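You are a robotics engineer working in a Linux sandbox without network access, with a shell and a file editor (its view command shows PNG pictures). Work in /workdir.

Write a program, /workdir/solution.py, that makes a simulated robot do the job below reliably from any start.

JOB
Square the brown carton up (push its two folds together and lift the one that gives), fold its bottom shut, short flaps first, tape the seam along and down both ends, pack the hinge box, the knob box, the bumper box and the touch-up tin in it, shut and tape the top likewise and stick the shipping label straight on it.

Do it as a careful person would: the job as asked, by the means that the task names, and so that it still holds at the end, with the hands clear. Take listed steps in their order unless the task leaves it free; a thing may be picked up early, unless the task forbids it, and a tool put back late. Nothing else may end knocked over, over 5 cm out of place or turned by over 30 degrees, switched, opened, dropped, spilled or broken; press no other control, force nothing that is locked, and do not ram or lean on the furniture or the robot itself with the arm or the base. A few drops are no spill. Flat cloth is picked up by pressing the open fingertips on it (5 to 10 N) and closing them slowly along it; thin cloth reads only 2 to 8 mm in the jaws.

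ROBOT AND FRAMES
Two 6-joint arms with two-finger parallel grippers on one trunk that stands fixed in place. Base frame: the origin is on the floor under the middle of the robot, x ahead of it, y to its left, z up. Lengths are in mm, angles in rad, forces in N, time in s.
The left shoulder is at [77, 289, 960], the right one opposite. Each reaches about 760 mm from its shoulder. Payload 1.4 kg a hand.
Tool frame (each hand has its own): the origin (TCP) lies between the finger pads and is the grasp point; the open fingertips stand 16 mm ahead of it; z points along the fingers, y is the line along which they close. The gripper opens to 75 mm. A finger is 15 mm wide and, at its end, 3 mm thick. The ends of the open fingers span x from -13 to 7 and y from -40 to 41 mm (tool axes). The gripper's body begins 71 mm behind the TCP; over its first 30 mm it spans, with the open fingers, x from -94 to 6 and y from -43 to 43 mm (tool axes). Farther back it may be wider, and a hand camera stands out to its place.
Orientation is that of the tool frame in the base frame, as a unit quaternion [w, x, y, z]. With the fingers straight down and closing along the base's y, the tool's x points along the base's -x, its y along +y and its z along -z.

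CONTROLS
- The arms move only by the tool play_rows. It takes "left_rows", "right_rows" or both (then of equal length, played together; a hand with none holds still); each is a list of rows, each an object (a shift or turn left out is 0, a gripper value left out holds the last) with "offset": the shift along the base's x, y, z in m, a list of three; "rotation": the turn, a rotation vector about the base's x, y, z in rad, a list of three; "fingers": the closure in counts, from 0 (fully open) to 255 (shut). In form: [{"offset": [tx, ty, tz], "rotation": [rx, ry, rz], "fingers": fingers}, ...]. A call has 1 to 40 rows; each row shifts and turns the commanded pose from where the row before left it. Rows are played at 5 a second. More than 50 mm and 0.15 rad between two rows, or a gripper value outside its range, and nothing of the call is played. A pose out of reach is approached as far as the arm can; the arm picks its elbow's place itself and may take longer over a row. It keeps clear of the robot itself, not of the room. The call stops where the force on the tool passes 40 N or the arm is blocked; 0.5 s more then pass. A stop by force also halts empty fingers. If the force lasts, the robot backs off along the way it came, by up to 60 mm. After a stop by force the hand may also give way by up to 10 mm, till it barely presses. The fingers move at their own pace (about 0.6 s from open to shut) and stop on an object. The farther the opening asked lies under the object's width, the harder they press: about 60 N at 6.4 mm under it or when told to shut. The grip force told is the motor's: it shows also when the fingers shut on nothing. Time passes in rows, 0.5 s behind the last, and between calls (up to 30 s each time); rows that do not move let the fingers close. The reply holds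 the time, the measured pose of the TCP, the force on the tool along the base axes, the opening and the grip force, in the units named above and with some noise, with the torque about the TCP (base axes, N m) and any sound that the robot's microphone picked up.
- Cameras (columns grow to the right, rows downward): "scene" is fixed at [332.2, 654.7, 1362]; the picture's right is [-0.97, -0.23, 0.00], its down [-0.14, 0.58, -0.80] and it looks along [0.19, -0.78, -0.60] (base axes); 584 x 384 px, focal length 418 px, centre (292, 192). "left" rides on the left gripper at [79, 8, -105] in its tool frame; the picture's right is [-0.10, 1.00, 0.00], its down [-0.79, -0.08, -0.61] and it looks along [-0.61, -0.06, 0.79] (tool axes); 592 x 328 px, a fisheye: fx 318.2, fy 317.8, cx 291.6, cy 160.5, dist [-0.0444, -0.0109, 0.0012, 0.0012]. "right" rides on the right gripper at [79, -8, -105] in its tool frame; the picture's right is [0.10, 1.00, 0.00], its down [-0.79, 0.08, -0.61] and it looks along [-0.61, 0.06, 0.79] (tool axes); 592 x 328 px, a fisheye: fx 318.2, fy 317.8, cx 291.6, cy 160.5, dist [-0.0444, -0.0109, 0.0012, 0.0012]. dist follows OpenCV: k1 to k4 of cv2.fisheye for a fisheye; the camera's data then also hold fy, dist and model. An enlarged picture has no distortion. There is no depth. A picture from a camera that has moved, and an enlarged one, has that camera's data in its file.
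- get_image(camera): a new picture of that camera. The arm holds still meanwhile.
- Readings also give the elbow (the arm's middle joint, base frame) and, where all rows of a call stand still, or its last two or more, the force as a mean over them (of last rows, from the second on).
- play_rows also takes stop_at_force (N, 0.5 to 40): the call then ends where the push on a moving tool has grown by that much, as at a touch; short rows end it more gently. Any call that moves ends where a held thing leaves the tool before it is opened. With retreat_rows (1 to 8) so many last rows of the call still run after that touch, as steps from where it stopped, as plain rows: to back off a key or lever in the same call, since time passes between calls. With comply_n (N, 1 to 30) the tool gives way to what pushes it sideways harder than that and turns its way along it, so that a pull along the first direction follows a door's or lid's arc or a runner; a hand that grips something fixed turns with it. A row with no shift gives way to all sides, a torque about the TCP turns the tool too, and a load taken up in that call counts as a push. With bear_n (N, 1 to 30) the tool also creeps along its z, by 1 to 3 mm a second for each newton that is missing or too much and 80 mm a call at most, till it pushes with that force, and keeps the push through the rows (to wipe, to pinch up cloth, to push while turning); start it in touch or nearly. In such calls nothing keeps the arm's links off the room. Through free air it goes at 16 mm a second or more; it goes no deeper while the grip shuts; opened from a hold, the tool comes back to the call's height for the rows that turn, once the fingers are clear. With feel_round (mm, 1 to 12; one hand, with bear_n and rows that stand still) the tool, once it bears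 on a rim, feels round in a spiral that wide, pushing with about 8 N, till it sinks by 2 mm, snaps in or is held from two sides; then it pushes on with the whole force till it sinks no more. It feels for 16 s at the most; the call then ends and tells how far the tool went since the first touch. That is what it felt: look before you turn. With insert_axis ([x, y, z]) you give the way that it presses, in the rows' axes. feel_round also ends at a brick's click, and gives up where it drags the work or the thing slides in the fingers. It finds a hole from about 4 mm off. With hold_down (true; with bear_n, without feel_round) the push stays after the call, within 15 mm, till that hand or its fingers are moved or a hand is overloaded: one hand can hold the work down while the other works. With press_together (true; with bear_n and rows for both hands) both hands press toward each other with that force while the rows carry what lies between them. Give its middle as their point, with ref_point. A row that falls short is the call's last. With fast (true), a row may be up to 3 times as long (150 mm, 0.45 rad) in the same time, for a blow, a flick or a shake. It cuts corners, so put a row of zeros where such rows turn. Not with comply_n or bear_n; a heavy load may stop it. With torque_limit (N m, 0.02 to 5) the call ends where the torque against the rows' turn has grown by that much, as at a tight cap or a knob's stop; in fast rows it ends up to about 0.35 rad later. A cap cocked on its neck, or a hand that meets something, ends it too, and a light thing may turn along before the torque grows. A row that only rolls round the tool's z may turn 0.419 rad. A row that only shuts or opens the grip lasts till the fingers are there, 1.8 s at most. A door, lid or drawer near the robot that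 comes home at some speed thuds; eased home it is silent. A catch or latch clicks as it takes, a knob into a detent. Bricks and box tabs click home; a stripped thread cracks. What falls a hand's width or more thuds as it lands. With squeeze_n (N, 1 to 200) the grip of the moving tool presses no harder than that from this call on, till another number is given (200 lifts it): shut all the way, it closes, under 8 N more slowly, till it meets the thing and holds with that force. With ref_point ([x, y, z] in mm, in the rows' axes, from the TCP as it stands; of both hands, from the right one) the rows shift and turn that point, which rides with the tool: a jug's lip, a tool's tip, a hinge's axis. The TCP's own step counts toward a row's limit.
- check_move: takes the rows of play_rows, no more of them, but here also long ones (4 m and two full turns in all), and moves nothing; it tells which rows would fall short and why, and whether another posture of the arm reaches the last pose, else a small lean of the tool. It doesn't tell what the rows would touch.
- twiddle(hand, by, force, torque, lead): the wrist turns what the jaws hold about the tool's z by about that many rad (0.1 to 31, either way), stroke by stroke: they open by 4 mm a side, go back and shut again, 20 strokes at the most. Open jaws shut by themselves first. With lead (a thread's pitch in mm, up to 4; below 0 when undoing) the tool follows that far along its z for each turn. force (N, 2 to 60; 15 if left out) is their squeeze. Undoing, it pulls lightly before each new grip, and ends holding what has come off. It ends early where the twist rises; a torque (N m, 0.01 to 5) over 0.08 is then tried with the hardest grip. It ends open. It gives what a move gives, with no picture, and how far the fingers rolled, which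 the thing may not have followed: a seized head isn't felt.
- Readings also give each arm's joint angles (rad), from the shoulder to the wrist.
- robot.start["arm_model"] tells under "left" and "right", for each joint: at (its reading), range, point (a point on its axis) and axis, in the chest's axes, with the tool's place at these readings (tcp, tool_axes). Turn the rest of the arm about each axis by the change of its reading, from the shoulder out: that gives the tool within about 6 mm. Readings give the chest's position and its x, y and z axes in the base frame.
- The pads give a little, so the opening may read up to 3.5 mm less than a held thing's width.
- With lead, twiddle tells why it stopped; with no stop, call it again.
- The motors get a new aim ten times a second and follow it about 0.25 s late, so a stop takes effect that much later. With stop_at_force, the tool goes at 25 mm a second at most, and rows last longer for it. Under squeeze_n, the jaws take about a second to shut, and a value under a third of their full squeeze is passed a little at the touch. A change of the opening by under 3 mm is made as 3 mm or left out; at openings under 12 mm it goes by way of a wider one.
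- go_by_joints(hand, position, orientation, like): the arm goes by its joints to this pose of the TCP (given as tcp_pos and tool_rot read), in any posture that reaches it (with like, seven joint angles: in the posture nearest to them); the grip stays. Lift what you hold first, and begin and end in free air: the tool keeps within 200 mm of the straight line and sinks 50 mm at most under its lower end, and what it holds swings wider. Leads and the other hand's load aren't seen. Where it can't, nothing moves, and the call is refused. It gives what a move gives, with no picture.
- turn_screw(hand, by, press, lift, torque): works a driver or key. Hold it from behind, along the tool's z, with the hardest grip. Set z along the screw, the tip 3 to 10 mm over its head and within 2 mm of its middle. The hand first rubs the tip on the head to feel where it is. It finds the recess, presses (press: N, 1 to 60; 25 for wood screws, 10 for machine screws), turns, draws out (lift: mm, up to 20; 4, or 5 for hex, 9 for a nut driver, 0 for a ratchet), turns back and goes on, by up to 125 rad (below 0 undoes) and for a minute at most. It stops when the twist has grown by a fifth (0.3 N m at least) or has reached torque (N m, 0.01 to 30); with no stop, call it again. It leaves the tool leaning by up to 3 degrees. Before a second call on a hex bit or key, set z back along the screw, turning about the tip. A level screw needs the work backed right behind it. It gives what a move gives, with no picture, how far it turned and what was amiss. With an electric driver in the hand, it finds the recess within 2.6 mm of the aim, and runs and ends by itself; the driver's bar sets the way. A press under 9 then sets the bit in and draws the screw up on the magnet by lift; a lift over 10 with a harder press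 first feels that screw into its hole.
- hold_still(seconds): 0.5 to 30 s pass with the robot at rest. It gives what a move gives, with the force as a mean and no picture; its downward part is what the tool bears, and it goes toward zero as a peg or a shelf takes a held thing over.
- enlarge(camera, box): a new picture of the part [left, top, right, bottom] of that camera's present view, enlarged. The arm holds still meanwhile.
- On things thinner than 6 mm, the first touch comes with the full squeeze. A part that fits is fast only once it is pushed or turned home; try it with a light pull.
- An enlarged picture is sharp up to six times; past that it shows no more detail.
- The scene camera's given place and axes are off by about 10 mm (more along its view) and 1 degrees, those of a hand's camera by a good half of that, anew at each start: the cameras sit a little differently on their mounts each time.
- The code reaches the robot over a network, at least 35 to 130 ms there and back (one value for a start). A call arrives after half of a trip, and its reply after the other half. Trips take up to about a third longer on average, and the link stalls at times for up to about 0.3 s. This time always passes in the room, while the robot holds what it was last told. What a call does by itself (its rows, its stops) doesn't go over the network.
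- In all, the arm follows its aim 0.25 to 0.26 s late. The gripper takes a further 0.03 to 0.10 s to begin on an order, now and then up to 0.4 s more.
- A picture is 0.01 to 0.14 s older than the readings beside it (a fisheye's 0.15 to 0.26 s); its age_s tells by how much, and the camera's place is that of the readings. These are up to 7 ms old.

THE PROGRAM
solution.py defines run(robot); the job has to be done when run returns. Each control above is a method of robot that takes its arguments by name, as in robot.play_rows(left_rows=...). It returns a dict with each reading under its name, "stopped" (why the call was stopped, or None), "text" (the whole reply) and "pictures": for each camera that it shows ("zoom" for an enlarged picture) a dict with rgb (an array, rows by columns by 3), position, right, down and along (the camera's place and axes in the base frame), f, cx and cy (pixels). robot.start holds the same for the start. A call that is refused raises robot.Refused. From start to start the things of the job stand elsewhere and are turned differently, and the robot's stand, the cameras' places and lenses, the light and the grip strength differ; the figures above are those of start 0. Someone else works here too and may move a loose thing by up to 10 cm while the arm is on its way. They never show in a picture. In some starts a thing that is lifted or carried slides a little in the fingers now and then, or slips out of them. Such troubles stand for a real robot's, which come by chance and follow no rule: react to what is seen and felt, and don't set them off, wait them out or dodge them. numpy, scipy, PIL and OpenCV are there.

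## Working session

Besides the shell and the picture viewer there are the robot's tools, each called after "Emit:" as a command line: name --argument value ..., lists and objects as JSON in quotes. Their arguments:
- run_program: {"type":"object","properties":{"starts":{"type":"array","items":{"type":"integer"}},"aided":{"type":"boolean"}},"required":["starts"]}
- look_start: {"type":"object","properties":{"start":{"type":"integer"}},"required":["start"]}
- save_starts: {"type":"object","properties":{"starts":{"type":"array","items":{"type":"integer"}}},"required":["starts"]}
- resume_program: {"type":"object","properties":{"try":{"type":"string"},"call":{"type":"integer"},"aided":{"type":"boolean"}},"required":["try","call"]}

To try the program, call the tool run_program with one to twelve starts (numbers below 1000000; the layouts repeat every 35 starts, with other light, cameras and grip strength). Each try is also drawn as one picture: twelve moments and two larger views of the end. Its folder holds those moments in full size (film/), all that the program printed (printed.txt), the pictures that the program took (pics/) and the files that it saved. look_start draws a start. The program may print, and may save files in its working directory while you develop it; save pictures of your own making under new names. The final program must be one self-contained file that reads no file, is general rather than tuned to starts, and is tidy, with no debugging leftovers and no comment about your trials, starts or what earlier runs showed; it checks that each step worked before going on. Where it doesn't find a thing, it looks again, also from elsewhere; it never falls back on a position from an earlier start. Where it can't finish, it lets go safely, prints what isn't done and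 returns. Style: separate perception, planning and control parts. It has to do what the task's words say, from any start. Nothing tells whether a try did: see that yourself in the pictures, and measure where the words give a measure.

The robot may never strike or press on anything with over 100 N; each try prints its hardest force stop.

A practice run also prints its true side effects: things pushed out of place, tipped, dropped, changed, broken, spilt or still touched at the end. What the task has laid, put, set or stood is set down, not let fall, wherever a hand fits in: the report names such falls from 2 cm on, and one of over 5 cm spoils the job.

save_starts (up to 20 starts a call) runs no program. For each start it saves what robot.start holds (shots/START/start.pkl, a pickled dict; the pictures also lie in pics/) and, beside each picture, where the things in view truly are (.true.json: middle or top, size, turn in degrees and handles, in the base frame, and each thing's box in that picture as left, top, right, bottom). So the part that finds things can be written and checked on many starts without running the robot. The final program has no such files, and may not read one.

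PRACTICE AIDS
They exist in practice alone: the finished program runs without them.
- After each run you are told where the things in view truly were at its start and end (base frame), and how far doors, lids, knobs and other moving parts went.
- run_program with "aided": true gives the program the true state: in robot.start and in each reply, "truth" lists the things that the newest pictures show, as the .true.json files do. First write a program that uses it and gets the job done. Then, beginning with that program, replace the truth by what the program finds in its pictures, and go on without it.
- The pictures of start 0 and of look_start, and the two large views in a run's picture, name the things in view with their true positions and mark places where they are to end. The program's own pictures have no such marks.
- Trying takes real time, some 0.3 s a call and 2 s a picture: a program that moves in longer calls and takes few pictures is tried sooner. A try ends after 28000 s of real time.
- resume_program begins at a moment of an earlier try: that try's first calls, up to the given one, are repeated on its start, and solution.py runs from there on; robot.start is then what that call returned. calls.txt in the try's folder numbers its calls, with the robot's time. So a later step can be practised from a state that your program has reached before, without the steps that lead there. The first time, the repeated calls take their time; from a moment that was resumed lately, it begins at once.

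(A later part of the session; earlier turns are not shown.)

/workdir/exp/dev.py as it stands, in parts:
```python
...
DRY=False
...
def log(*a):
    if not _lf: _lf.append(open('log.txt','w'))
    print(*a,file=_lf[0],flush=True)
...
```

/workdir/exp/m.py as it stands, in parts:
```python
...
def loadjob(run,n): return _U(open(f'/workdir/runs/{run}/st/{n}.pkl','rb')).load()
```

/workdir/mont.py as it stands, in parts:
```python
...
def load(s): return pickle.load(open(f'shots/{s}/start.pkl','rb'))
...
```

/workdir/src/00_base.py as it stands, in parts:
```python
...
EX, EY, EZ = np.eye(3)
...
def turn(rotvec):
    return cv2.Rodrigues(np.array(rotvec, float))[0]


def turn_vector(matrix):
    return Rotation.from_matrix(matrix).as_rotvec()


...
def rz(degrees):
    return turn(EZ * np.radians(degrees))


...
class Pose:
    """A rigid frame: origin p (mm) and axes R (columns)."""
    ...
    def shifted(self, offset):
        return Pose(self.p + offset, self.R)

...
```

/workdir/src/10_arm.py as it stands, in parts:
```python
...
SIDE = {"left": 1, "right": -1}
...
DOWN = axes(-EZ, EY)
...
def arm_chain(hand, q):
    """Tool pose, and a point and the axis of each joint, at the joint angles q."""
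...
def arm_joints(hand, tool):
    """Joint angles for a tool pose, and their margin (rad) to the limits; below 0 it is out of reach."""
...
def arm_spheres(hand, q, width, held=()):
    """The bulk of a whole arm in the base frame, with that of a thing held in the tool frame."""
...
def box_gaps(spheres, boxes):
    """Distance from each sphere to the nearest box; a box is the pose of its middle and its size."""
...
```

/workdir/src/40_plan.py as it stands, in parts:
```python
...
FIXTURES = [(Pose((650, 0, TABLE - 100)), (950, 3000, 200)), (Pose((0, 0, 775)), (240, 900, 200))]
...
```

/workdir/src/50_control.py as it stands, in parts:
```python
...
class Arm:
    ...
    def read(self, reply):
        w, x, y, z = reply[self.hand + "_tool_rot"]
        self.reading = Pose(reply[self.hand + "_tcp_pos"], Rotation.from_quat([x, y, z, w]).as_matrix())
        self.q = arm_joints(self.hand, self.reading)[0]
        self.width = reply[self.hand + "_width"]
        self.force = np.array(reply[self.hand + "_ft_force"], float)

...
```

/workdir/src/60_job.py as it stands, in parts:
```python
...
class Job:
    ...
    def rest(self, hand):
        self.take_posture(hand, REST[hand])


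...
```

```bash
cd /workdir && cat exp/m.py exp/lay2.py exp/c13.py; grep -n 'MOVE\|TEXT\|#40[5-9]' runs/054_start8/log.txt | cut -c1-220
```

```text
import glob
for f in sorted(glob.glob('/workdir/src/[0-8]*.py')): exec(open(f).read())
np.set_printoptions(linewidth=200,suppress=True,precision=2)
import json,pickle,sys
def truths(k): return {t['name']:t for f in glob.glob(f'/workdir/shots/{k}/pics/*.true.json') for t in json.load(open(f))['things']}
def flat_truth(T):
    t=T.get('brown carton inside') 
    if t: return np.r_[vec(*t['top'][:2])+45*vec(-sind(t['yaw']),cosd(t['yaw'])),t['yaw']]
    t=T['brown carton left wall']; yaw=np.degrees(np.arctan2(-t['axis'][1],-t['axis'][0]))-90
    return np.r_[vec(*t['centre'][:2])+35*vec(cosd(yaw),sind(yaw)),yaw]
def loadview(f):
    p,cam,P,R,post,hid,T=pickle.load(open(f,'rb')); p['rgb']=cv2.imdecode(p['rgb'],1); v=View(p,cam); v.pose=Pose(P,R); v.posture=post; v.hidden=cv2.imdecode(hid,0); v.T=T; v.n=int(f[-8:-4]); return v
def loadviews(run,a=0,b=9999): return [loadview(f) for f in sorted(glob.glob(f'/workdir/runs/{run}/st/v*.pkl')) if a<=int(f[-8:-4])<=b]
log=print
class _U(pickle.Unpickler):
    def persistent_load(s,i): return None
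    def find_class(s,m,n): return globals()[n] if n in globals() and not m.startswith(('numpy','scipy')) else super().find_class(m,n)
def loadjob(run,n): return _U(open(f'/workdir/runs/{run}/st/{n}.pkl','rb')).load()
exec(open('/workdir/exp/m.py').read())
import time
OFF={'orange':(0,0),'green':(50,58),'red':(110,0),'yellow':(170,58)}
BLK={2:(320,-508),8:(320,-558),12:(270,-508),15:(320,-558),20:(320,-508),26:(270,-608),29:(270,-608),34:(320,-558)}
def fake_job(k):
    st=pickle.load(open(f'/workdir/shots/{k}/start.pkl','rb')); T=truths(k)
    class R: start=st
    job=Job(R); b=[np.array(T[c+' profile block']['centre'][:2])-o for c,o in OFF.items() if c+' profile block' in T]; b=b[0] if b else vec(*BLK[k])
    for h in SIDE: a=job.hands[h]; a.q=vec(*REST[h]); a.reading=arm_chain(h,a.q)[0]; a.restart()
    job.edge=b[0]-95; l=T['shipping label']; job.label=Pose(l['centre'],rz(l['yaw']+90))
    job.obstacles={'leaflet':(Pose((job.edge+400+75,200,740),ry(20)),(150,500,700)),'blocks':(Pose((b[0]+110,b[1]-131,761)),(300,400,42)),'feeder':(job.label@Pose((26,0,-38)),(120,118,75))}
    for n in GOODS: job.obstacles[n]=(Pose(T[n]['centre'],rz(T[n]['yaw'])),GOODS[n][1])
    job.place=flat_truth(T); job.carton=Carton(lying_carton(*job.place,FLAT),FLAT)
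    job.gun=Pose((b[0]+124,b[1]+960,769),rz(5)); job.places,job.reserved=work_places(job.edge,job.gun)
    return job
def draw(job,f,trail=()):
    im=np.full((380,560,3),255,np.uint8); px=lambda p:(int((480-p[1])/2),int((880-p[0])/2))
    def rect(b,col,t=1): cv2.polylines(im,[cv2.convexHull(np.array([px(p) for p in b[0](np.array(list(itertools.product((-.5,.5),repeat=3)))*b[1])]))],True,col,t)
    for b in job.reserved: rect(b,(200,200,255))
    for b in job.carton.panels: rect(b,(60,130,180))
    cols=dict(zip(GOODS,((255,0,0),(0,160,0),(0,200,220),(0,0,255))))
    for n,b in job.obstacles.items(): rect(b,cols.get(n,(90,90,90)),2)
    for n,b in trail: rect(b,cols[n])
    cv2.line(im,px((job.edge,480)),px((job.edge,-700)),(0,0,0)); cv2.circle(im,px((60,-300)),270,(150,150,150)); cv2.imwrite(f,im)
exec(open('exp/lay2.py').read())
for k in map(int,sys.argv[1:]) if sys.argv[1:] else range(35):
    job=fake_job(k); out=[]; tr=[]; t=time.time()
    try:
        for i in range(10):
            m=next_move(job,GOODS)
            if not m: break
            n,me,p=m; tr.append((n,job.obstacles[n])); job.obstacles[n]=(p[2],GOODS[n][1]); g=p[0] if me.__name__[0]=='r' else p[1]
            out.append('%s%s%d'%(n[0],'' if me.__name__[0]=='r' else '-DRAG%d-'%p[0],np.degrees(np.arccos(min(1,-g.R[2,2])))))
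    except Failure as e: out.append('FAIL '+str(e))
    draw(job,f'v/p{k:02d}.png',tr); print(k,*out,'%.0fs'%(time.time()-t),flush=True)
1:  MOVE hinge box relocation [ 267. -332.  762.] -120
63:#405 t738.1 r aim [391.1  16.9 757.4] err [-1.2 -0.6  1.3] [ 0.1 -0.1  0.1] P [ 0.1  0.3 -3.2] w 43.5
64:#406 t739.3 r aim [391.1  16.9 757.4] err [-3.8 -2.9 -6.9] [-0.2  0.2  0. ] P [-0.2 -0.5  1.7] w 51.6
65:#407 t740.9 r aim [391.1  16.9 785.4] err [-3.5 -1.5 -3.9] [-0.1  0.1  0.4] P [-0.1 -0.2 -0.1] w 51.6
66:  TEXT 408 the right forearm leant on something, up to 5 N
67:#408 t743.9 r aim [425.   32.8 763. ] err [-2.9 -2.3 -1.7] [-0.1  0.3 -0.1] P [ 0.3  0.3 -0.7] w 0.0
86:  TEXT 430 right hand out of reach, approached as far as the arm can: row 2 (row 2: the arm would meet the robot's body; short by 10.0 mm and 0.0 rad)
```

```bash
cd /workdir && ls runs/054_start8 runs/054_start8/film; grep -h "robot's body" runs/*/log.txt | head; grep -n "check_move" exp/*.py | head
```

```text
runs/054_start8:
calls.txt
film
film.png
log.txt
pics
printed.txt
solution.py
st

runs/054_start8/film:
00_592s.png
01_621s.png
02_628s.png
03_652s.png
04_656s.png
05_691s.png
06_706s.png
07_711s.png
08_750s.png
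09_763s.png
10_773s.png
11_779s.png
  TEXT 430 right hand out of reach, approached as far as the arm can: row 2 (row 2: the arm would meet the robot's body; short by 10.0 mm and 0.0 rad)
exp/e1.py:19:    print(robot.check_move(left_rows=[{'offset':[0.5,0,0]}])['text'])
exp/e25.py:27:        try: r=robot._r.check_move(**rows)['text']
```

```bash
cd /workdir && cat exp/e25.py; cat > exp/c14.py <<'E'
exec(open('exp/m.py').read())
job,T=loadjob('054_start8',429)
a=job.hands.right
t,P,_=arm_chain('right',a.q); print(a.q,t.p,t.R,P)
E
python3 exp/c14.py
```

```text
def tape_env(robot,job,H):
    global Z,upd,T,B,d,TOP,G,hold,side,iron
    Z=lambda t='',s=0,r=190: zoomat(TOP((s,0,-10)),r,t)
    def upd(up=None):
        C=true_carton(); up=job.carton.upper if up is None else up
        if not (DRY and job.carton): job.carton=Carton(Pose(C.p,rz(C.yaw+180+1)),upper=up)
    T=Pose((-55,-16,-3),rz(180)@DOWN); B=job.carton.pose; d=B.R[:,0]; TOP=B@Pose((0,0,52.55))
    H.left.contact=T.inverse()(ROL); H.left.held=(placed(T.inverse(),np.vstack([spheres_along((-145,-16,0),(-35,-16,0),18,5),[(32+28*cosd(a),7+28*sind(a),0,32) for a in range(0,360,60)],[(141,-50,16,14),(141,-50,-16,14),(100,-25,0,30)]])),)
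    def G(s,h,psi,fs=0,fh=0): return Aim(gun_at(TOP((s,0,h)),d,psi)@T,fs*d+fh*EZ)
    H.right.contact=vec(-16,0,-5)
    def iron(s,up,f=0,fs=0,y=0,az=-90): return Aim(TOP@Pose((s,y,up),rz(az)@ry(44)@DOWN)@Pose(-H.right.contact),fs*d-f*EZ)
    H.right.contact=vec(6,0,16)
    def hold(up,f=0,fs=0,s=40,az=40,lean=45,y=0): return Aim(TOP@Pose((s,y,up),rz(az)@ry(-lean)@DOWN)@Pose(-H.right.contact),fs*d-f*EZ)
def main(robot,job,H):
    rnd=np.random.default_rng(1); out=[]; cur=-1; tape_env(robot,job,H); t0=time.time()
    def row(a,b): return {"offset":((b.p-a.p)/1000).tolist(),"rotation":turn_vector(b.R@a.R.T).tolist()}
    def sp(h,p): q,m=arm_joints(h,p); return arm_spheres(h,q,H[h].width,H[h].held),m
    while len(out)<(2 if DRY else 270) and time.time()-t0<400:
        if len(out)//90!=cur:
            cur=len(out)//90; job.travel('left',[G(-175,-45,92),G(-60,100,88),G(20,100,45)][cur].pose); H.wait(1); Lp=H.left.reading; SL,m=sp('left',Lp)
        Rp=at_tip(TOP((rnd.uniform(-220,150),rnd.uniform(-80,30),rnd.uniform(-50,200))),turn(rnd.normal(size=3)*0.4)@rz(rnd.uniform(30,110))@ry(-rnd.uniform(20,80))@DOWN)
        SR,m2=sp('right',Rp)
        if min(m,m2)<0.15 or not -25<sphere_gaps(SL,SR).min()<-10: continue
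        u=unit(rnd.normal(size=3)+(0.3,-1.5,0)); far=Rp.shifted(u*108); ok=all(sp('right',Rp.shifted(u*k))[1]>0.15 for k in (36,72,108))
        if not ok or sphere_gaps(SL,sp('right',far)[0]).min()<55: continue
        rows=dict(right_rows=[row(H.right.command,far.shifted((0,-100,0))),row(far.shifted((0,-100,0)),far)]+[{"offset":(-u*0.003).tolist()}]*37)
        try: r=robot._r.check_move(**rows)['text']
        except robot.Refused as e: r='REF '+str(e)
        out.append((Lp.p,Lp.R,far.p,far.R,u,r)); pickle.dump(out,open('probe.pkl','wb'))
    for o in out[:3]: log(o[-1][:900])
    log(len(out),time.time()-t0)
[-0.35  0.03  2.55  0.64  1.63  1.74] [ 258.8 -337.4  807.3] [[ 0.49  0.87 -0.09]
 [ 0.87 -0.49 -0.03]
 [-0.07 -0.06 -1.  ]] [[  60.   -300.    960.  ]
 [  78.78 -306.87  960.  ]
 [  85.02 -309.15 1223.92]
 [ 256.46 -371.82 1049.89]
 [ 251.63 -370.06  976.07]
 [ 251.63 -370.06  976.07]]
```

View /workdir/runs/054_start8/film/11_779s.png

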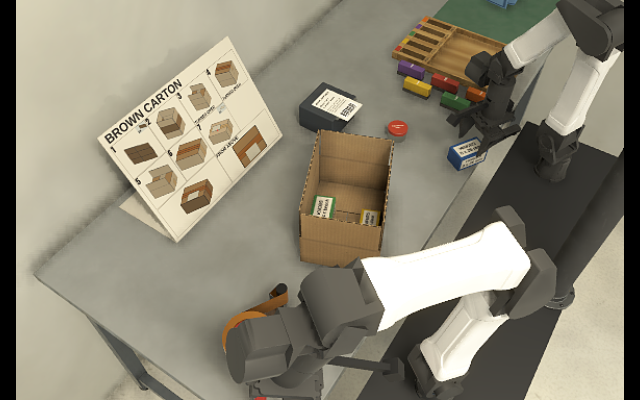

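```bash
cd /workdir
cat > exp/e37.py <<'E'
def main(robot,job,H):
    rnd=np.random.default_rng(1); out=[]; t0=time.time()
    def row(a,b): return {"offset":((b.p-a.p)/1000).tolist(),"rotation":turn_vector(b.R@a.R.T).tolist()}
    job.rest('right'); job.rest('left')
    while len(out)<(2 if DRY else 300) and time.time()-t0<300:
        hand=('right','right','left')[len(out)%3]; s=SIDE[hand]
        far=Pose((400,s*rnd.uniform(-100,600),rnd.uniform(750,1000)),turn(rnd.normal(size=3)*0.35)@rz(rnd.uniform(-180,180))@DOWN)
        if not all(arm_joints(hand,far.shifted(-EX*k))[1]>0.1 for k in (0,50,100,150,200)): continue
        rows={hand+'_rows':[row(H[hand].command,far)]+[{"offset":[-0.007,0,0]}]*38}
        try: r=robot._r.check_move(**rows)['text']
        except robot.Refused as e: r='REF '+str(e)
        out.append((hand,far.p,far.R,r)); pickle.dump(out,open('probe.pkl','wb'))
    for o in out[:3]: log(o[-1][:500])
    log(len(out),time.time()-t0)
E
./mk e37
```

```text
GAPS {} GUARD {}
dry ok, rows 100
```

Emit:
run_program --starts '[8]' --aided true

```text
start 8: the program ran to its end; ended at 27 s after 302 calls; force stops 0; side effects: none; picture: runs/055_start8/film.png
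truly, at the start (base frame, mm): brown carton middle [425.0, 155.0, 742.0], turned -90.0 degrees; hinge box middle [325.0, -199.0, 762.0], turned -158.0 degrees; brown carton inside top [380.0, 155.0, 828.0], turned -90.0 degrees; knob box middle [343.0, -383.0, 765.0], turned -12.0 degrees; bumper box middle [368.0, -297.0, 754.0], turned 104.0 degrees; touch-up tin middle [454.0, -314.0, 758.0], turned -143.0 degrees; shipping label middle [615.0, -260.0, 815.0], turned -90.0 degrees; brown carton front bottom flap middle [331.0, 155.0, 742.0], turned to 0.0 degrees (shut 90.0, open 0.0); brown carton left bottom flap middle [335.0, 190.0, 749.0], turned to 0.0 degrees (shut 90.0, open 0.0); brown carton back bottom flap middle [331.0, -15.0, 752.0], turned to 0.0 degrees (shut 90.0, open 0.0); brown carton left wall middle [425.0, 190.0, 749.0], turned to 2.0 degrees (shut 90.0, open 0.0); brown carton back wall middle [425.0, -15.0, 752.0], turned to 178.0 degrees (shut 90.0, open 0.0); brown carton front top flap middle [519.0, 155.0, 742.0], turned to 0.0 degrees (shut 90.0, open 0.0); brown carton left top flap middle [515.0, 190.0, 749.0], turned to 0.0 degrees (shut 90.0, open 0.0); brown carton back top flap middle [519.0, -15.0, 752.0], turned to 0.0 degrees (shut 90.0, open 0.0); red tape gun middle [444.0, 402.0, 769.0], turned 5.0 degrees
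truly, at the end (base frame, mm): brown carton middle [425.0, 155.0, 742.0], turned -90.0 degrees; hinge box middle [325.0, -199.0, 762.0], turned -158.0 degrees; brown carton inside top [380.0, 155.0, 828.0], turned -90.0 degrees; knob box middle [343.0, -383.0, 765.0], turned -12.0 degrees; bumper box middle [368.0, -297.0, 754.0], turned 104.0 degrees; touch-up tin middle [454.0, -314.0, 758.0], turned -143.0 degrees; shipping label middle [615.0, -260.0, 815.0], turned -90.0 degrees; green profile block middle [370.0, -500.0, 761.0], turned -90.0 degrees; orange profile block middle [320.0, -558.0, 761.0], turned -90.0 degrees; red tape gun middle [444.0, 402.0, 769.0], turned 5.0 degrees; yellow profile block middle [490.0, -500.0, 761.0], turned -90.0 degrees; red profile block middle [430.0, -558.0, 761.0], turned -90.0 degrees; brown carton right bottom flap middle [335.0, -50.0, 745.0], turned to -0.0 degrees (shut 90.0, open 0.0); brown carton left bottom flap middle [335.0, 190.0, 749.0], turned to 0.0 degrees (shut 90.0, open 0.0); brown carton back bottom flap middle [331.0, -15.0, 752.0], turned to 0.0 degrees (shut 90.0, open 0.0); brown carton right wall middle [425.0, -50.0, 745.0], turned to 2.0 degrees (shut 90.0, open 0.0)
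truly, parts that move: brown carton front bottom flap turns from 90 (shut) to 0 (open) degrees: 0 at the start, 0 to 0 on the way, 0 at the end; brown carton left bottom flap turns from 90 (shut) to 0 (open) degrees: 0 at the start, 0 to 0 on the way, 0 at the end; brown carton back bottom flap turns from 90 (shut) to 0 (open) degrees: 0 at the start, 0 to 0 on the way, 0 at the end; brown carton left wall turns from 90 (shut) to 0 (open) degrees: 2 at the start, 2 to 2 on the way, 2 at the end; brown carton back wall turns from 90 (shut) to 0 (open) degrees: 178 at the start, 178 to 178 on the way, 178 at the end; brown carton front top flap turns from 90 (shut) to 0 (open) degrees: 0 at the start, 0 to 0 on the way, 0 at the end; brown carton left top flap turns from 90 (shut) to 0 (open) degrees: 0 at the start, 0 to 0 on the way, 0 at the end; brown carton back top flap turns from 90 (shut) to 0 (open) degrees: 0 at the start, 0 to 0 on the way, 0 at the end
```

```bash
cd /workdir && tail -4 runs/055_start8/log.txt | cut -c1-500; cat > exp/c14.py <<'E'
exec(open('exp/m.py').read())
import re
D=pickle.load(open('runs/055_start8/probe.pkl','rb'))
rows=[]
for h,p,R,r in D:
    m=re.findall(r"rows? (\d+)[^:;(]*: the arm would meet the robot's body",r)
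    if m:
        k=min(map(int,m)); t=Pose(p-EX*7*(k-1.5),R); q,mg=arm_joints(h,t); _,P,_=arm_chain(h,q); s=SIDE[h]
        rows.append(np.r_[s,k,t.p*(1,s,1),P[4]*(1,s,1),P[3]*(1,s,1),mg*100,box_gaps(arm_spheres(h,q,75),FIXTURES[1:]).min()])
rows=np.array(rows); print(len(D),len(rows)); np.set_printoptions(precision=0,threshold=99999); print(rows[np.argsort(rows[:,4])][::2])
E
python3 exp/c14.py
```

```text
right hand would fall short: row 39 (row 39: the arm would meet the robot's body; short by 4.0 mm and 0.0 rad; no clear posture reaches the last pose from here; it does with the tool turned by [-0.244, 0.052, -0.105] rad about the base axes)
right hand would fall short: row 37, 38, 39 (row 37: the arm would meet the robot's body; short by 9.0 mm and 0.0 rad; no clear posture reaches the last pose from here; it does with the tool turned by [0.14, 0.227, 0.017] rad about the base axes)
left hand would fall short: row 26, 27, 28, 29, 30, 31, 32, 33, 34, 35, 36, 37, 38, 39 (row 26: the arm would meet the robot's body; short by 9.0 mm and 0.0 rad; no clear posture reaches the last pose from here)
300 155.22746539115906
300 190
[[   1.   26.  228.   57.  751.  214.   15.  917.  212.   19.  991.   92.   37.]
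 [  -1.   33.  180.  215.  754.  261.  182.  902.  279.  171.  973.   61.   -3.]
 [  -1.   33.  180.  170.  755.  261.  149.  905.  282.  133.  974.   72.  -12.]
 [   1.   26.  228.  357.  757.  294.  312.  910.  304.  313.  983.   58.   22.]
 [  -1.   32.  186.  450.  760.  210.  446.  931.  207.  442. 1005.   42.   -3.]
 [   1.   28.  214.  153.  765.  243.  236.  913.  244.  235.  987.   37.   37.]
 [   1.   26.  228.  482.  766.  210.  403.  918.  191.  390.  988.   23.   37.]
 [   1.   27.  222.  -83.  766.  235.  -42.  933.  220.  -13. 1000.  108.   37.]
 [   1.   28.  214.   -8.  769.  229.  -25.  939.  226.  -18. 1013.  103.  -12.]
 [  -1.   34.  172.  535.  772.  224.  503.  933.  232.  513. 1006.    3.   37.]
 [   1.   28.  214.  182.  772.  292.  250.  910.  300.  248.  983.   58.   14.]
 [   1.   20.  270.   65.  773.  273.    4.  934.  287.  -15. 1004.   38.   37.]
 [  -1.   32.  186.  165.  778.  226.  224.  935.  217.  228. 1008.   30.    2.]
 [   1.   28.  214.  447.  780.  248.  308.  876.  251.  308.  950.   35.   37.]
 [  -1.   32.  186.   80.  780.  255.   70.  937.  258.   66. 1011.   87.   13.]
 [   1.   26.  228.  222.  781.  176.  103.  894.  185.   86.  965.   58.  -16.]
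 [  -1.   30.  200.  425.  782.  260.  364.  931.  267.  366. 1005.   48.   35.]
 [  -1.   30.  200.  189.  784.  237.  190.  952.  243.  186. 1025.   49.   -1.]
 [  -1.   35.  166.  494.  786.  232.  483.  945.  237.  488. 1018.   66.   29.]
 [  -1.   25.  236.  104.  789.  216.   45.  950.  216.   44. 1024.   85.   37.]
 [  -1.   29.  208.  363.  790.  257.  332.  952.  280.  336. 1022.   26.   37.]
 [  -1.   33.  180.  442.  793.  170.  474.  962.  166.  467. 1036.   44.   -0.]
 [  -1.   27.  222.  386.  794.  243.  423.  961.  247.  426. 1035.   54.   37.]
 [   1.   20.  270.  143.  798.  200.   66.  934.  201.   64. 1008.   73.   37.]
 [  -1.   30.  200.  -59.  799.  264.  -12.  952.  251.    8. 1022.  108.   27.]
 [   1.   30.  200.  393.  800.  213.  447.  963.  214.  448. 1037.   50.   16.]
 [  -1.   28.  214.  197.  801.  206.   94.  939.  217.   79. 1011.   71.   13.]
 [  -1.   29.  208.  216.  803.  259.  121.  937.  281.  101. 1004.   65.   37.]
 [   1.   35.  166.  485.  805.  185.  454.  973.  172.  437. 1044.   37.    4.]
 [  -1.   30.  200.    8.  807.  272.   73.  949.  276.   69. 1023.   24.   37.]
 [   1.   27.  222.  438.  810.  234.  394.  976.  231.  393. 1050.   42.   35.]
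 [  -1.   29.  208.  224.  814.  260.  155.  963.  276.  143. 1034.   72.   37.]
 [   1.   29.  208.  320.  815.  247.  362.  977.  253.  364. 1051.   49.   37.]
 [  -1.   31.  194.  272.  817.  283.  230.  957.  308.  223. 1027.   68.   37.]
 [  -1.   21.  264.  402.  819.  203.  428.  978.  192.  418. 1050.   39.   37.]
 [  -1.   27.  222.  153.  821.  219.  215.  981.  190.  231. 1048.   28.   14.]
 [  -1.   33.  180.  195.  823.  264.  285.  942.  284.  284. 1014.   52.   18.]
 [  -1.   26.  228.  206.  824.  231.  122.  974.  246.  106. 1045.   66.   35.]
 [   1.   30.  200.  261.  826.  280.  321.  966.  304.  324. 1036.   63.   37.]
 [  -1.   34.  172.   -7.  826.  228.   16.  988.  225.   21. 1061.   88.   37.]
 [   1.   33.  180.  157.  830.  195.  160. 1001.  189.  166. 1075.   47.   35.]
 [  -1.   24.  242.   52.  831.  174.    0.  980.  178.  -11. 1053.   48.   18.]
 [   1.   30.  200.  312.  833.  229.  305. 1003.  229.  305. 1077.   42.   37.]
 [   1.   29.  208.  317.  834.  230.  303. 1004.  246.  304. 1076.   16.   37.]
 [   1.   36.  158.  415.  835.  203.  407. 1001.  199.  404. 1075.   43.   21.]
 [  -1.   33.  180.   14.  837.  224.   93.  983.  207.  114. 1052.   62.   37.]
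 [   1.   35.  166.  431.  840.  205.  441. 1007.  206.  441. 1081.   55.   37.]
 [  -1.   26.  228.  223.  840.  185.  239. 1006.  169.  246. 1078.   28.   37.]
 [  -1.   27.  222.  339.  842.  233.  233.  977.  250.  226. 1048.   48.   37.]
 [  -1.   27.  222.  381.  844.  195.  288.  986.  179.  289. 1058.   22.   35.]
 [   1.   30.  200.  194.  846.  228.  153. 1011.  246.  138. 1081.   36.   33.]
 [  -1.   29.  208.  476.  846.  225.  364.  976.  211.  359. 1049.   33.   37.]
 [   1.   31.  194.  364.  849.  282.  273.  966.  312.  269. 1033.   60.   37.]
 [  -1.   37.  152.  479.  852.  211.  489. 1013.  219.  499. 1086.   61.   16.]
 [   1.   22.  256.  255.  855.  220.  247. 1023.  190.  257. 1090.   36.   25.]
 [  -1.   33.  180.  -43.  856.  121.  -97. 1009.  123. -115. 1081.   31.    1.]
 [   1.   29.  208.   45.  857.  175.  -35. 1006.  179.  -45. 1079.   54.   27.]
 [  -1.   28.  214.  -91.  860.  165.  -70. 1023.  157.  -44. 1092.  103.   25.]
 [   1.   29.  208.  -38.  861.  176.  -85. 1023.  175.  -82. 1097.   60.   30.]
 [  -1.   30.  200.   35.  863.  200.   37. 1035.  191.   54. 1106.   90.   37.]
 [   1.   33.  180.  179.  863.  232.  122. 1017.  245.  108. 1088.   51.   37.]
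 [  -1.   31.  194.   93.  866.  249.  147. 1020.  249.  146. 1094.   68.   37.]
 [  -1.   33.  180.  242.  871.  226.  141. 1003.  249.  119. 1069.   41.   37.]
 [  -1.   30.  200.   44.  873.  131.   40. 1030.  124.   66. 1099.   74.   23.]
 [  -1.   30.  200.  319.  875.  136.  334. 1033.  114.  324. 1104.   26.   24.]
 [  -1.   30.  200.  383.  875.  116.  381. 1025.   95.  352. 1090.   21.   15.]
 [  -1.   31.  194.  446.  879.  149.  461. 1044.  142.  449. 1117.   54.   22.]
 [  -1.   30.  200.  337.  881.  160.  323. 1047.  145.  320. 1120.   35.   30.]
 [   1.   36.  158.  386.  885.  122.  365. 1051.  104.  346. 1121.   33.   20.]
 [   1.   32.  186.  356.  891.  209.  375. 1060.  204.  372. 1134.   56.   32.]
 [   1.   24.  242.  334.  893.  208.  402. 1047.  195.  393. 1119.   53.   37.]
 [   1.   33.  180.   -5.  895.   51.  -46. 1001.   51.  -52. 1075.   63.   -1.]
 [  -1.   37.  152.  226.  901.  190.  288. 1057.  191.  288. 1131.   42.   27.]
 [  -1.   34.  172.  355.  902.  135.  430. 1052.  140.  439. 1125.   39.   20.]
 [  -1.   36.  158.  308.  905.  180.  229. 1056.  187.  225. 1130.   37.   11.]
 [  -1.   32.  186.  257.  906.  182.  251. 1078.  175.  254. 1151.   42.   37.]
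 [  -1.   32.  186.  250.  907.  196.  294. 1074.  204.  293. 1147.   29.   32.]
 [  -1.   33.  180.  255.  912.  101.  146. 1019.  109.  117. 1087.   35.   26.]
 [  -1.   39.  138.  197.  914.  192.  257. 1066.  190.  258. 1140.   44.   15.]
 [  -1.   39.  138.  167.  919.  112.  226. 1078.   93.  254. 1144.   42.   19.]
 [  -1.   27.  222.  389.  922.  192.  407. 1091.  174.  392. 1161.   63.   37.]
 [  -1.   37.  152.  184.  925.  129.  248. 1083.  100.  270. 1147.   42.   37.]
 [  -1.   32.  186.  258.  932.  150.  209. 1092.  142.  216. 1165.   38.   37.]
 [  -1.   29.  208.  230.  935.  148.  295. 1083.  119.  297. 1151.   45.   37.]
 [  -1.   38.  144.  175.  939.  122.  230. 1100.  109.  245. 1171.   24.   37.]
 [   1.   36.  158.  290.  942.  124.  279. 1110.   95.  289. 1178.   32.   37.]
 [  -1.   21.  264.  298.  945.  199.  335. 1100.  159.  325. 1161.   54.   37.]
 [  -1.   35.  166.  267.  950.  199.  316. 1111.  210.  317. 1185.   10.   37.]
 [  -1.   35.  166.  317.  955.  202.  309. 1123.  207.  310. 1197.   12.   37.]
 [  -1.   29.  208.  337.  956.   71.  353. 1059.   64.  320. 1125.   32.   37.]
 [  -1.   31.  194.  377.  959.  124.  302. 1097.   85.  301. 1160.   44.   37.]
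 [  -1.   38.  144.  150.  961.  151.  196. 1127.  130.  219. 1194.   54.   37.]
 [   1.   37.  152.  332.  986.  160.  319. 1157.  150.  317. 1230.    7.   37.]
 [  -1.   35.  166.  242.  988.   54.  214. 1117.   54.  216. 1191.    6.   37.]
 [  -1.   36.  158.  273.  994.  125.  274. 1162.  106.  281. 1234.    6.   37.]]
```

```bash
cd /workdir && cat > exp/c14.py <<'E'
exec(open('exp/m.py').read())
import re
from scipy.optimize import least_squares
D=pickle.load(open('runs/055_start8/probe.pkl','rb'))
T=[]
for h,p,R,r in D:
    m=re.findall(r"rows? (\d+)[^:;(]*: the arm would meet the robot's body",r)
    if m: k=min(map(int,m)); T.append((h,Pose(p-EX*7*(k-1.5),R)))
def g(x,full=False):
    out=[]
    for h,t in T:
        P=t([(0,0,0),x[2:5]*(1,SIDE[h],1)])
        box=np.hypot(np.maximum(P[:,0]-x[0],0),np.maximum(P[:,2]-x[1],0))
        foot=np.linalg.norm(np.c_[P[:,:2]-(60,300*SIDE[h]),np.maximum(P[:,2]-960,0)],axis=1)
        out.append(np.r_[box-x[5:7],foot-x[7:9]])
    out=np.array(out); return out if full else out.min(1)
x=least_squares(g,[120,875,79,8,-105,60,60,100,100],loss='cauchy',f_scale=4).x; print(x); o=g(x,True); print(np.percentile(o.min(1),[0,5,25,50,75,90,95,100]),np.bincount(o.argmin(1)))
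for (h,t),e in zip(T,o):
    if e.min()>12: print(h,t.p,e,t.R[0])
E
python3 exp/c14.py | head -40
```

```text
[ 293.86 1013.76    9.06    0.92  -18.95  -95.99   -0.     71.51   63.23]
[0. 0. 0. 0. 0. 0. 0. 0.] [  0 190]
```

```bash
cd /workdir && cat >> exp/c14.py <<'E'
im=np.full((800,1200,3),255,np.uint8)
for i,pt in enumerate([(0,0,0),(79,0,-105),(-44,0,-86)]):
    for h,t in T:
        p=t(pt); cv2.circle(im,(int(i*400+(p[0]-50)*1.3),int((1130-p[2])*2)),3,(255,0,0) if t.R[0,0]<-0.3 else (0,0,255) if t.R[0,0]>0.3 else (0,160,0),-1)
    for X in (100,150,200,250): cv2.line(im,(int(i*400+(X-50)*1.3),0),(int(i*400+(X-50)*1.3),800),(180,180,180))
for Z in range(750,1130,50): cv2.line(im,(0,(1130-Z)*2),(1200,(1130-Z)*2),(180,180,180)); cv2.putText(im,str(Z),(0,(1130-Z)*2),0,0.5,(0,0,0))
cv2.imwrite('v/a.png',im)
E
python3 exp/c14.py >/dev/null
```

```text
(no output)
```

View /workdir/v/a.png

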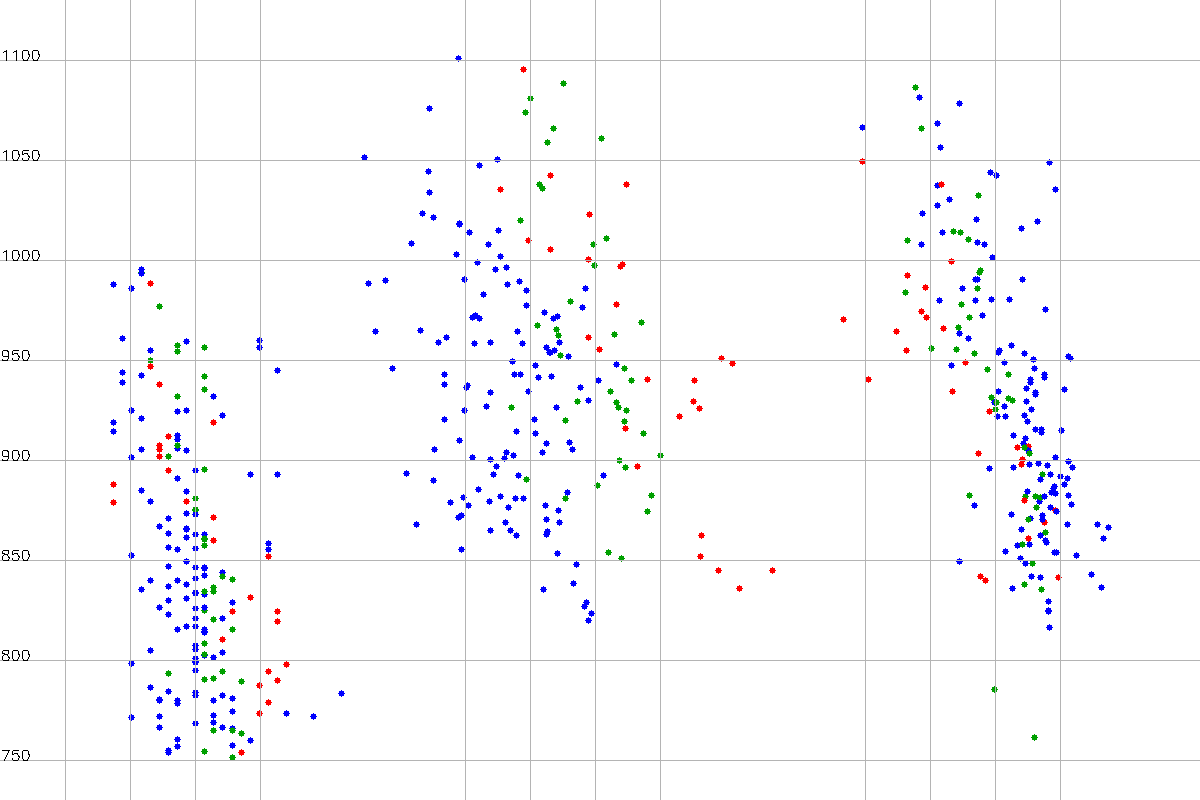

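```bash
cd /workdir && cat > exp/c14.py <<'E'
exec(open('exp/m.py').read())
import re
from scipy.optimize import least_squares
D=pickle.load(open('runs/055_start8/probe.pkl','rb'))
T=[]
for h,p,R,r in D:
    m=re.findall(r"rows? (\d+)[^:;(]*: the arm would meet the robot's body",r)
    if m: k=min(map(int,m)); T.append((h,Pose(p-EX*7*(k-1.5),R)))
def g(x,full=False):
    out=[]
    for h,t in T:
        P=t([(x[1],0,x[2]),(x[3],0,x[4])])
        d=np.c_[P[:,0]-120,P[:,2]-x[0]]; box=np.linalg.norm(np.maximum(d,0),axis=1)+np.minimum(d.max(1),0)
        out.append(box-x[5:7])
    out=np.array(out); return out if full else out.min(1)
x=least_squares(g,[875,-60,-60,0,0,100,60],loss='cauchy',f_scale=4).x; print(x); o=g(x,True); print(np.percentile(o.min(1),[0,5,25,50,75,90,95,100]),np.bincount(o.argmin(1)))
for (h,t),e in zip(T,o):
    if e.min()>12: print(h,t.p,e,t.R[0],arm_joints(h,t)[0])
E
python3 exp/c14.py | head -30
```

```text
[845.76 -29.78 -42.94   4.4   79.55 105.55  43.99]
[-56.52 -26.03  -6.81   0.93  13.12  40.99  57.54 102.44] [156  34]
right [ 137.5  -258.28  987.62] [87.8  39.37] [-0.9   0.11  0.41] [ 0.07 -1.02  2.33  1.39  1.42  0.26]
right [ 221.5  -388.53  782.17] [14.08 72.83] [-0.96  0.1   0.25] [-0.54 -0.01  2.72  0.23  1.42 -0.41]
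right [ 249.5  -310.56  959.92] [ 89.36 156.87] [-0.41  0.49  0.77] [ 0.39 -1.09  2.69  0.72  2.25  0.68]
right [ 263.5  -402.16  819.08] [ 13.66 119.67] [0.52 0.83 0.22] [-0.73 -0.11  2.67  0.36  1.47  1.4 ]
right [ 291.5  -151.34  771.8 ] [ 64.57 161.28] [-0.61  0.64  0.46] [0.74 0.27 2.5  0.19 2.1  1.42]
left [312.5  404.01 783.23] [ 77.24 198.49] [-0.63 -0.4   0.66] [-0.79  0.3   2.61 -0.18  0.89  0.04]
right [ 256.5  -348.08  858.1 ] [ 37.94 143.72] [-0.72  0.1   0.68] [-0.5  -0.69  2.9   0.26  1.2  -0.21]
right [ 263.5  -158.54  824.38] [ 17.43 118.36] [ 0.43 -0.88  0.21] [ 0.85  0.01  2.52  0.42  1.69 -1.18]
left [270.5  143.19 797.62] [ 19.92 134.32] [0.37 0.87 0.33] [ 1.03  0.38  2.33  0.47  1.99 -0.97]
right [ 186.5  -258.06  931.58] [33.76 41.14] [-0.03 -0.97  0.23] [ 0.79 -0.63  2.47  1.15  1.76 -0.76]
left [158.5  289.85 942.17] [47.35 26.83] [-0.73  0.56  0.4 ] [ 0.32 -1.01  2.51  1.22  1.61 -0.33]
right [256.5  -56.53 778.6 ] [20.46 76.55] [ 0.7  -0.68 -0.24] [ 0.82  0.39  2.23  0.46  1.17 -1.58]
right [ 186.5  -215.99  957.27] [37.2  42.69] [-0.1   0.99  0.03] [-0.42 -0.38  2.51  1.32  0.93  0.95]
right [ 158.5  -272.98  993.69] [92.53 45.05] [ 0.09 -0.98  0.18] [ 0.39 -0.86  2.26  1.48  1.4  -1.22]
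left [186.5  355.88 890.63] [17.75 22.61] [-0.64 -0.77  0.04] [-0.47 -0.39  2.49  0.98  1.63  0.41]
right [ 249.5  -303.6   956.11] [102.44 129.02] [-0.85 -0.01  0.53] [-0.34 -0.64  2.42  0.89  1.16 -0.17]
right [ 200.5  -174.69  894.61] [34.14 19.03] [-0.98 -0.13 -0.17] [ 0.06  0.    2.43  0.89  0.73 -0.23]
right [ 186.5  -256.68  905.88] [28.93 35.36] [-0.65  0.73  0.2 ] [ 0.38 -0.59  2.51  1.11  1.85  1.18]
right [ 186.5  -319.86  912.12] [20.55 38.66] [-0.73 -0.64  0.24] [ 0.61 -0.43  2.55  1.09  2.1  -0.15]
right [ 193.5  -239.91  884.3 ] [12.64 31.51] [-0.8  -0.6   0.07] [0.78 0.01 2.33 1.07 1.93 0.17]
left [256.5  255.33 855.32] [ 50.3  124.41] [-0.88  0.16  0.45] [ 0.32 -0.43  2.69  0.43  1.71  0.11]
right [ 263.5  -298.4   944.52] [ 98.72 145.86] [-0.76  0.29  0.59] [-0.24 -0.7   2.52  0.73  1.32  0.24]
left [172.5  309.69 976.93] [74.71 45.3 ] [0.23 0.95 0.22] [ 0.   -0.89  2.34  1.47  1.37 -1.76]
right [ 193.5  -377.35  959.1 ] [55.75 78.14] [-0.36 -0.78  0.51] [-0.03 -1.09  2.59  1.09  1.76 -1.29]
right [ 186.5  -358.06  910.09] [14.1 45.9] [-0.35  0.88  0.31] [-0.98 -0.39  2.48  1.05  1.18  0.25]
left [214.5  181.83 772.15] [26.11 29.35] [-0.94  0.27 -0.21] [ 0.21  0.4   2.47  0.39  1.   -0.16]
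right [249.5  -98.91 773.16] [14.87 79.79] [ 0.44 -0.89 -0.1 ] [ 0.78  0.27  2.44  0.26  1.26 -1.25]
right [ 207.5  -337.3   956.21] [ 40.12 117.7 ] [0.2  0.61 0.77] [-1.37 -1.18  2.73  1.11  0.77  0.6 ]
```

```bash
cd /workdir && cat > exp/c14.py <<'E'
exec(open('exp/m.py').read())
import re
D=pickle.load(open('runs/055_start8/probe.pkl','rb'))
T=[]
for h,p,R,r in D:
    m=re.findall(r"rows? (\d+)[^:;(]*: the arm would meet the robot's body",r)
    if m: k=min(map(int,m)); T.append((h,Pose(p-EX*7*(k-1.5),R)))
T=[(h,t) for h,t in T if t.p[2]<870]
res=[]
for x in range(-110,10,10):
  for z in range(-160,60,10):
    v=np.array([t((x,0,z))[0] for h,t in T]); res.append((np.percentile(v,96)-v.mean(),x,z,*np.percentile(v,[5,50,90,96,100])))
print(np.array(sorted(res))[:6])
print(np.array(sorted([np.r_[t((-40,0,-50))*(1,SIDE[h],1),t.R[0],arm_joints(h,t)[0]].tolist() for h,t in T]))[-16:])
E
python3 exp/c14.py | head -30
```

```text
[[ 33.57 -20.   -60.   177.63 220.12 238.55 250.55 285.31]
 [ 33.86 -30.   -80.   185.9  225.03 244.39 255.13 278.35]
 [ 34.22 -30.   -70.   187.41 224.65 240.87 255.64 284.98]
 [ 34.37 -30.   -60.   186.84 223.7  238.29 255.93 291.61]
 [ 34.7  -20.   -50.   179.03 219.91 240.38 251.82 291.94]
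 [ 34.92 -20.   -40.   180.38 218.83 242.   252.19 298.57]]
[[240.8  181.37 854.27  -0.85  -0.34  -0.41   0.22   0.37   2.38   0.76   0.86   0.31]
 [241.43 245.59 849.83  -0.78  -0.53  -0.33   0.3    0.27   2.38   0.85   1.58  -0.27]
 [241.5  436.41 836.16  -0.59  -0.78   0.21  -0.84   0.28   2.43   0.58   1.15  -1.76]
 [242.13 296.59 858.66  -0.66  -0.69  -0.3   -0.1    0.2    2.43   0.85   1.41   0.65]
 [242.21 328.63 871.39  -0.83   0.47  -0.31   0.12   0.23   2.4    0.93   2.01  -0.21]
 [243.13 185.82 863.98  -0.79  -0.5   -0.36   0.49   0.3    2.25   0.93   1.44  -0.08]
 [243.93 271.48 852.71  -0.99  -0.1    0.07  -0.06  -0.04   2.69   0.44   1.21  -0.14]
 [247.74 394.36 840.28  -0.96   0.1    0.25  -0.54  -0.01   2.72   0.23   1.42  -0.41]
 [251.21 356.99 921.29  -0.72   0.1    0.68  -0.5   -0.69   2.9    0.26   1.2   -0.21]
 [262.78 193.31 812.62  -0.94   0.27  -0.21   0.21   0.4    2.47   0.39   1.    -0.16]
 [263.21 133.32 816.42  -0.62   0.78   0.08   0.75   0.39   2.33   0.49   1.76   1.66]
 [269.19 248.18 917.67  -0.88   0.16   0.45   0.32  -0.43   2.69   0.43   1.71   0.11]
 [272.84 353.54 803.41  -0.92  -0.35  -0.15  -0.05   0.39   2.48   0.41   1.96   0.37]
 [291.18  60.04 833.72  -0.75  -0.63   0.19   0.95   0.7    1.78   0.99   2.03   1.68]
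 [293.17 161.51 834.99  -0.61   0.64   0.46   0.74   0.27   2.5    0.19   2.1    1.42]
 [304.54 442.48 833.79  -0.63  -0.4    0.66  -0.79   0.3    2.61  -0.18   0.89   0.04]]
```

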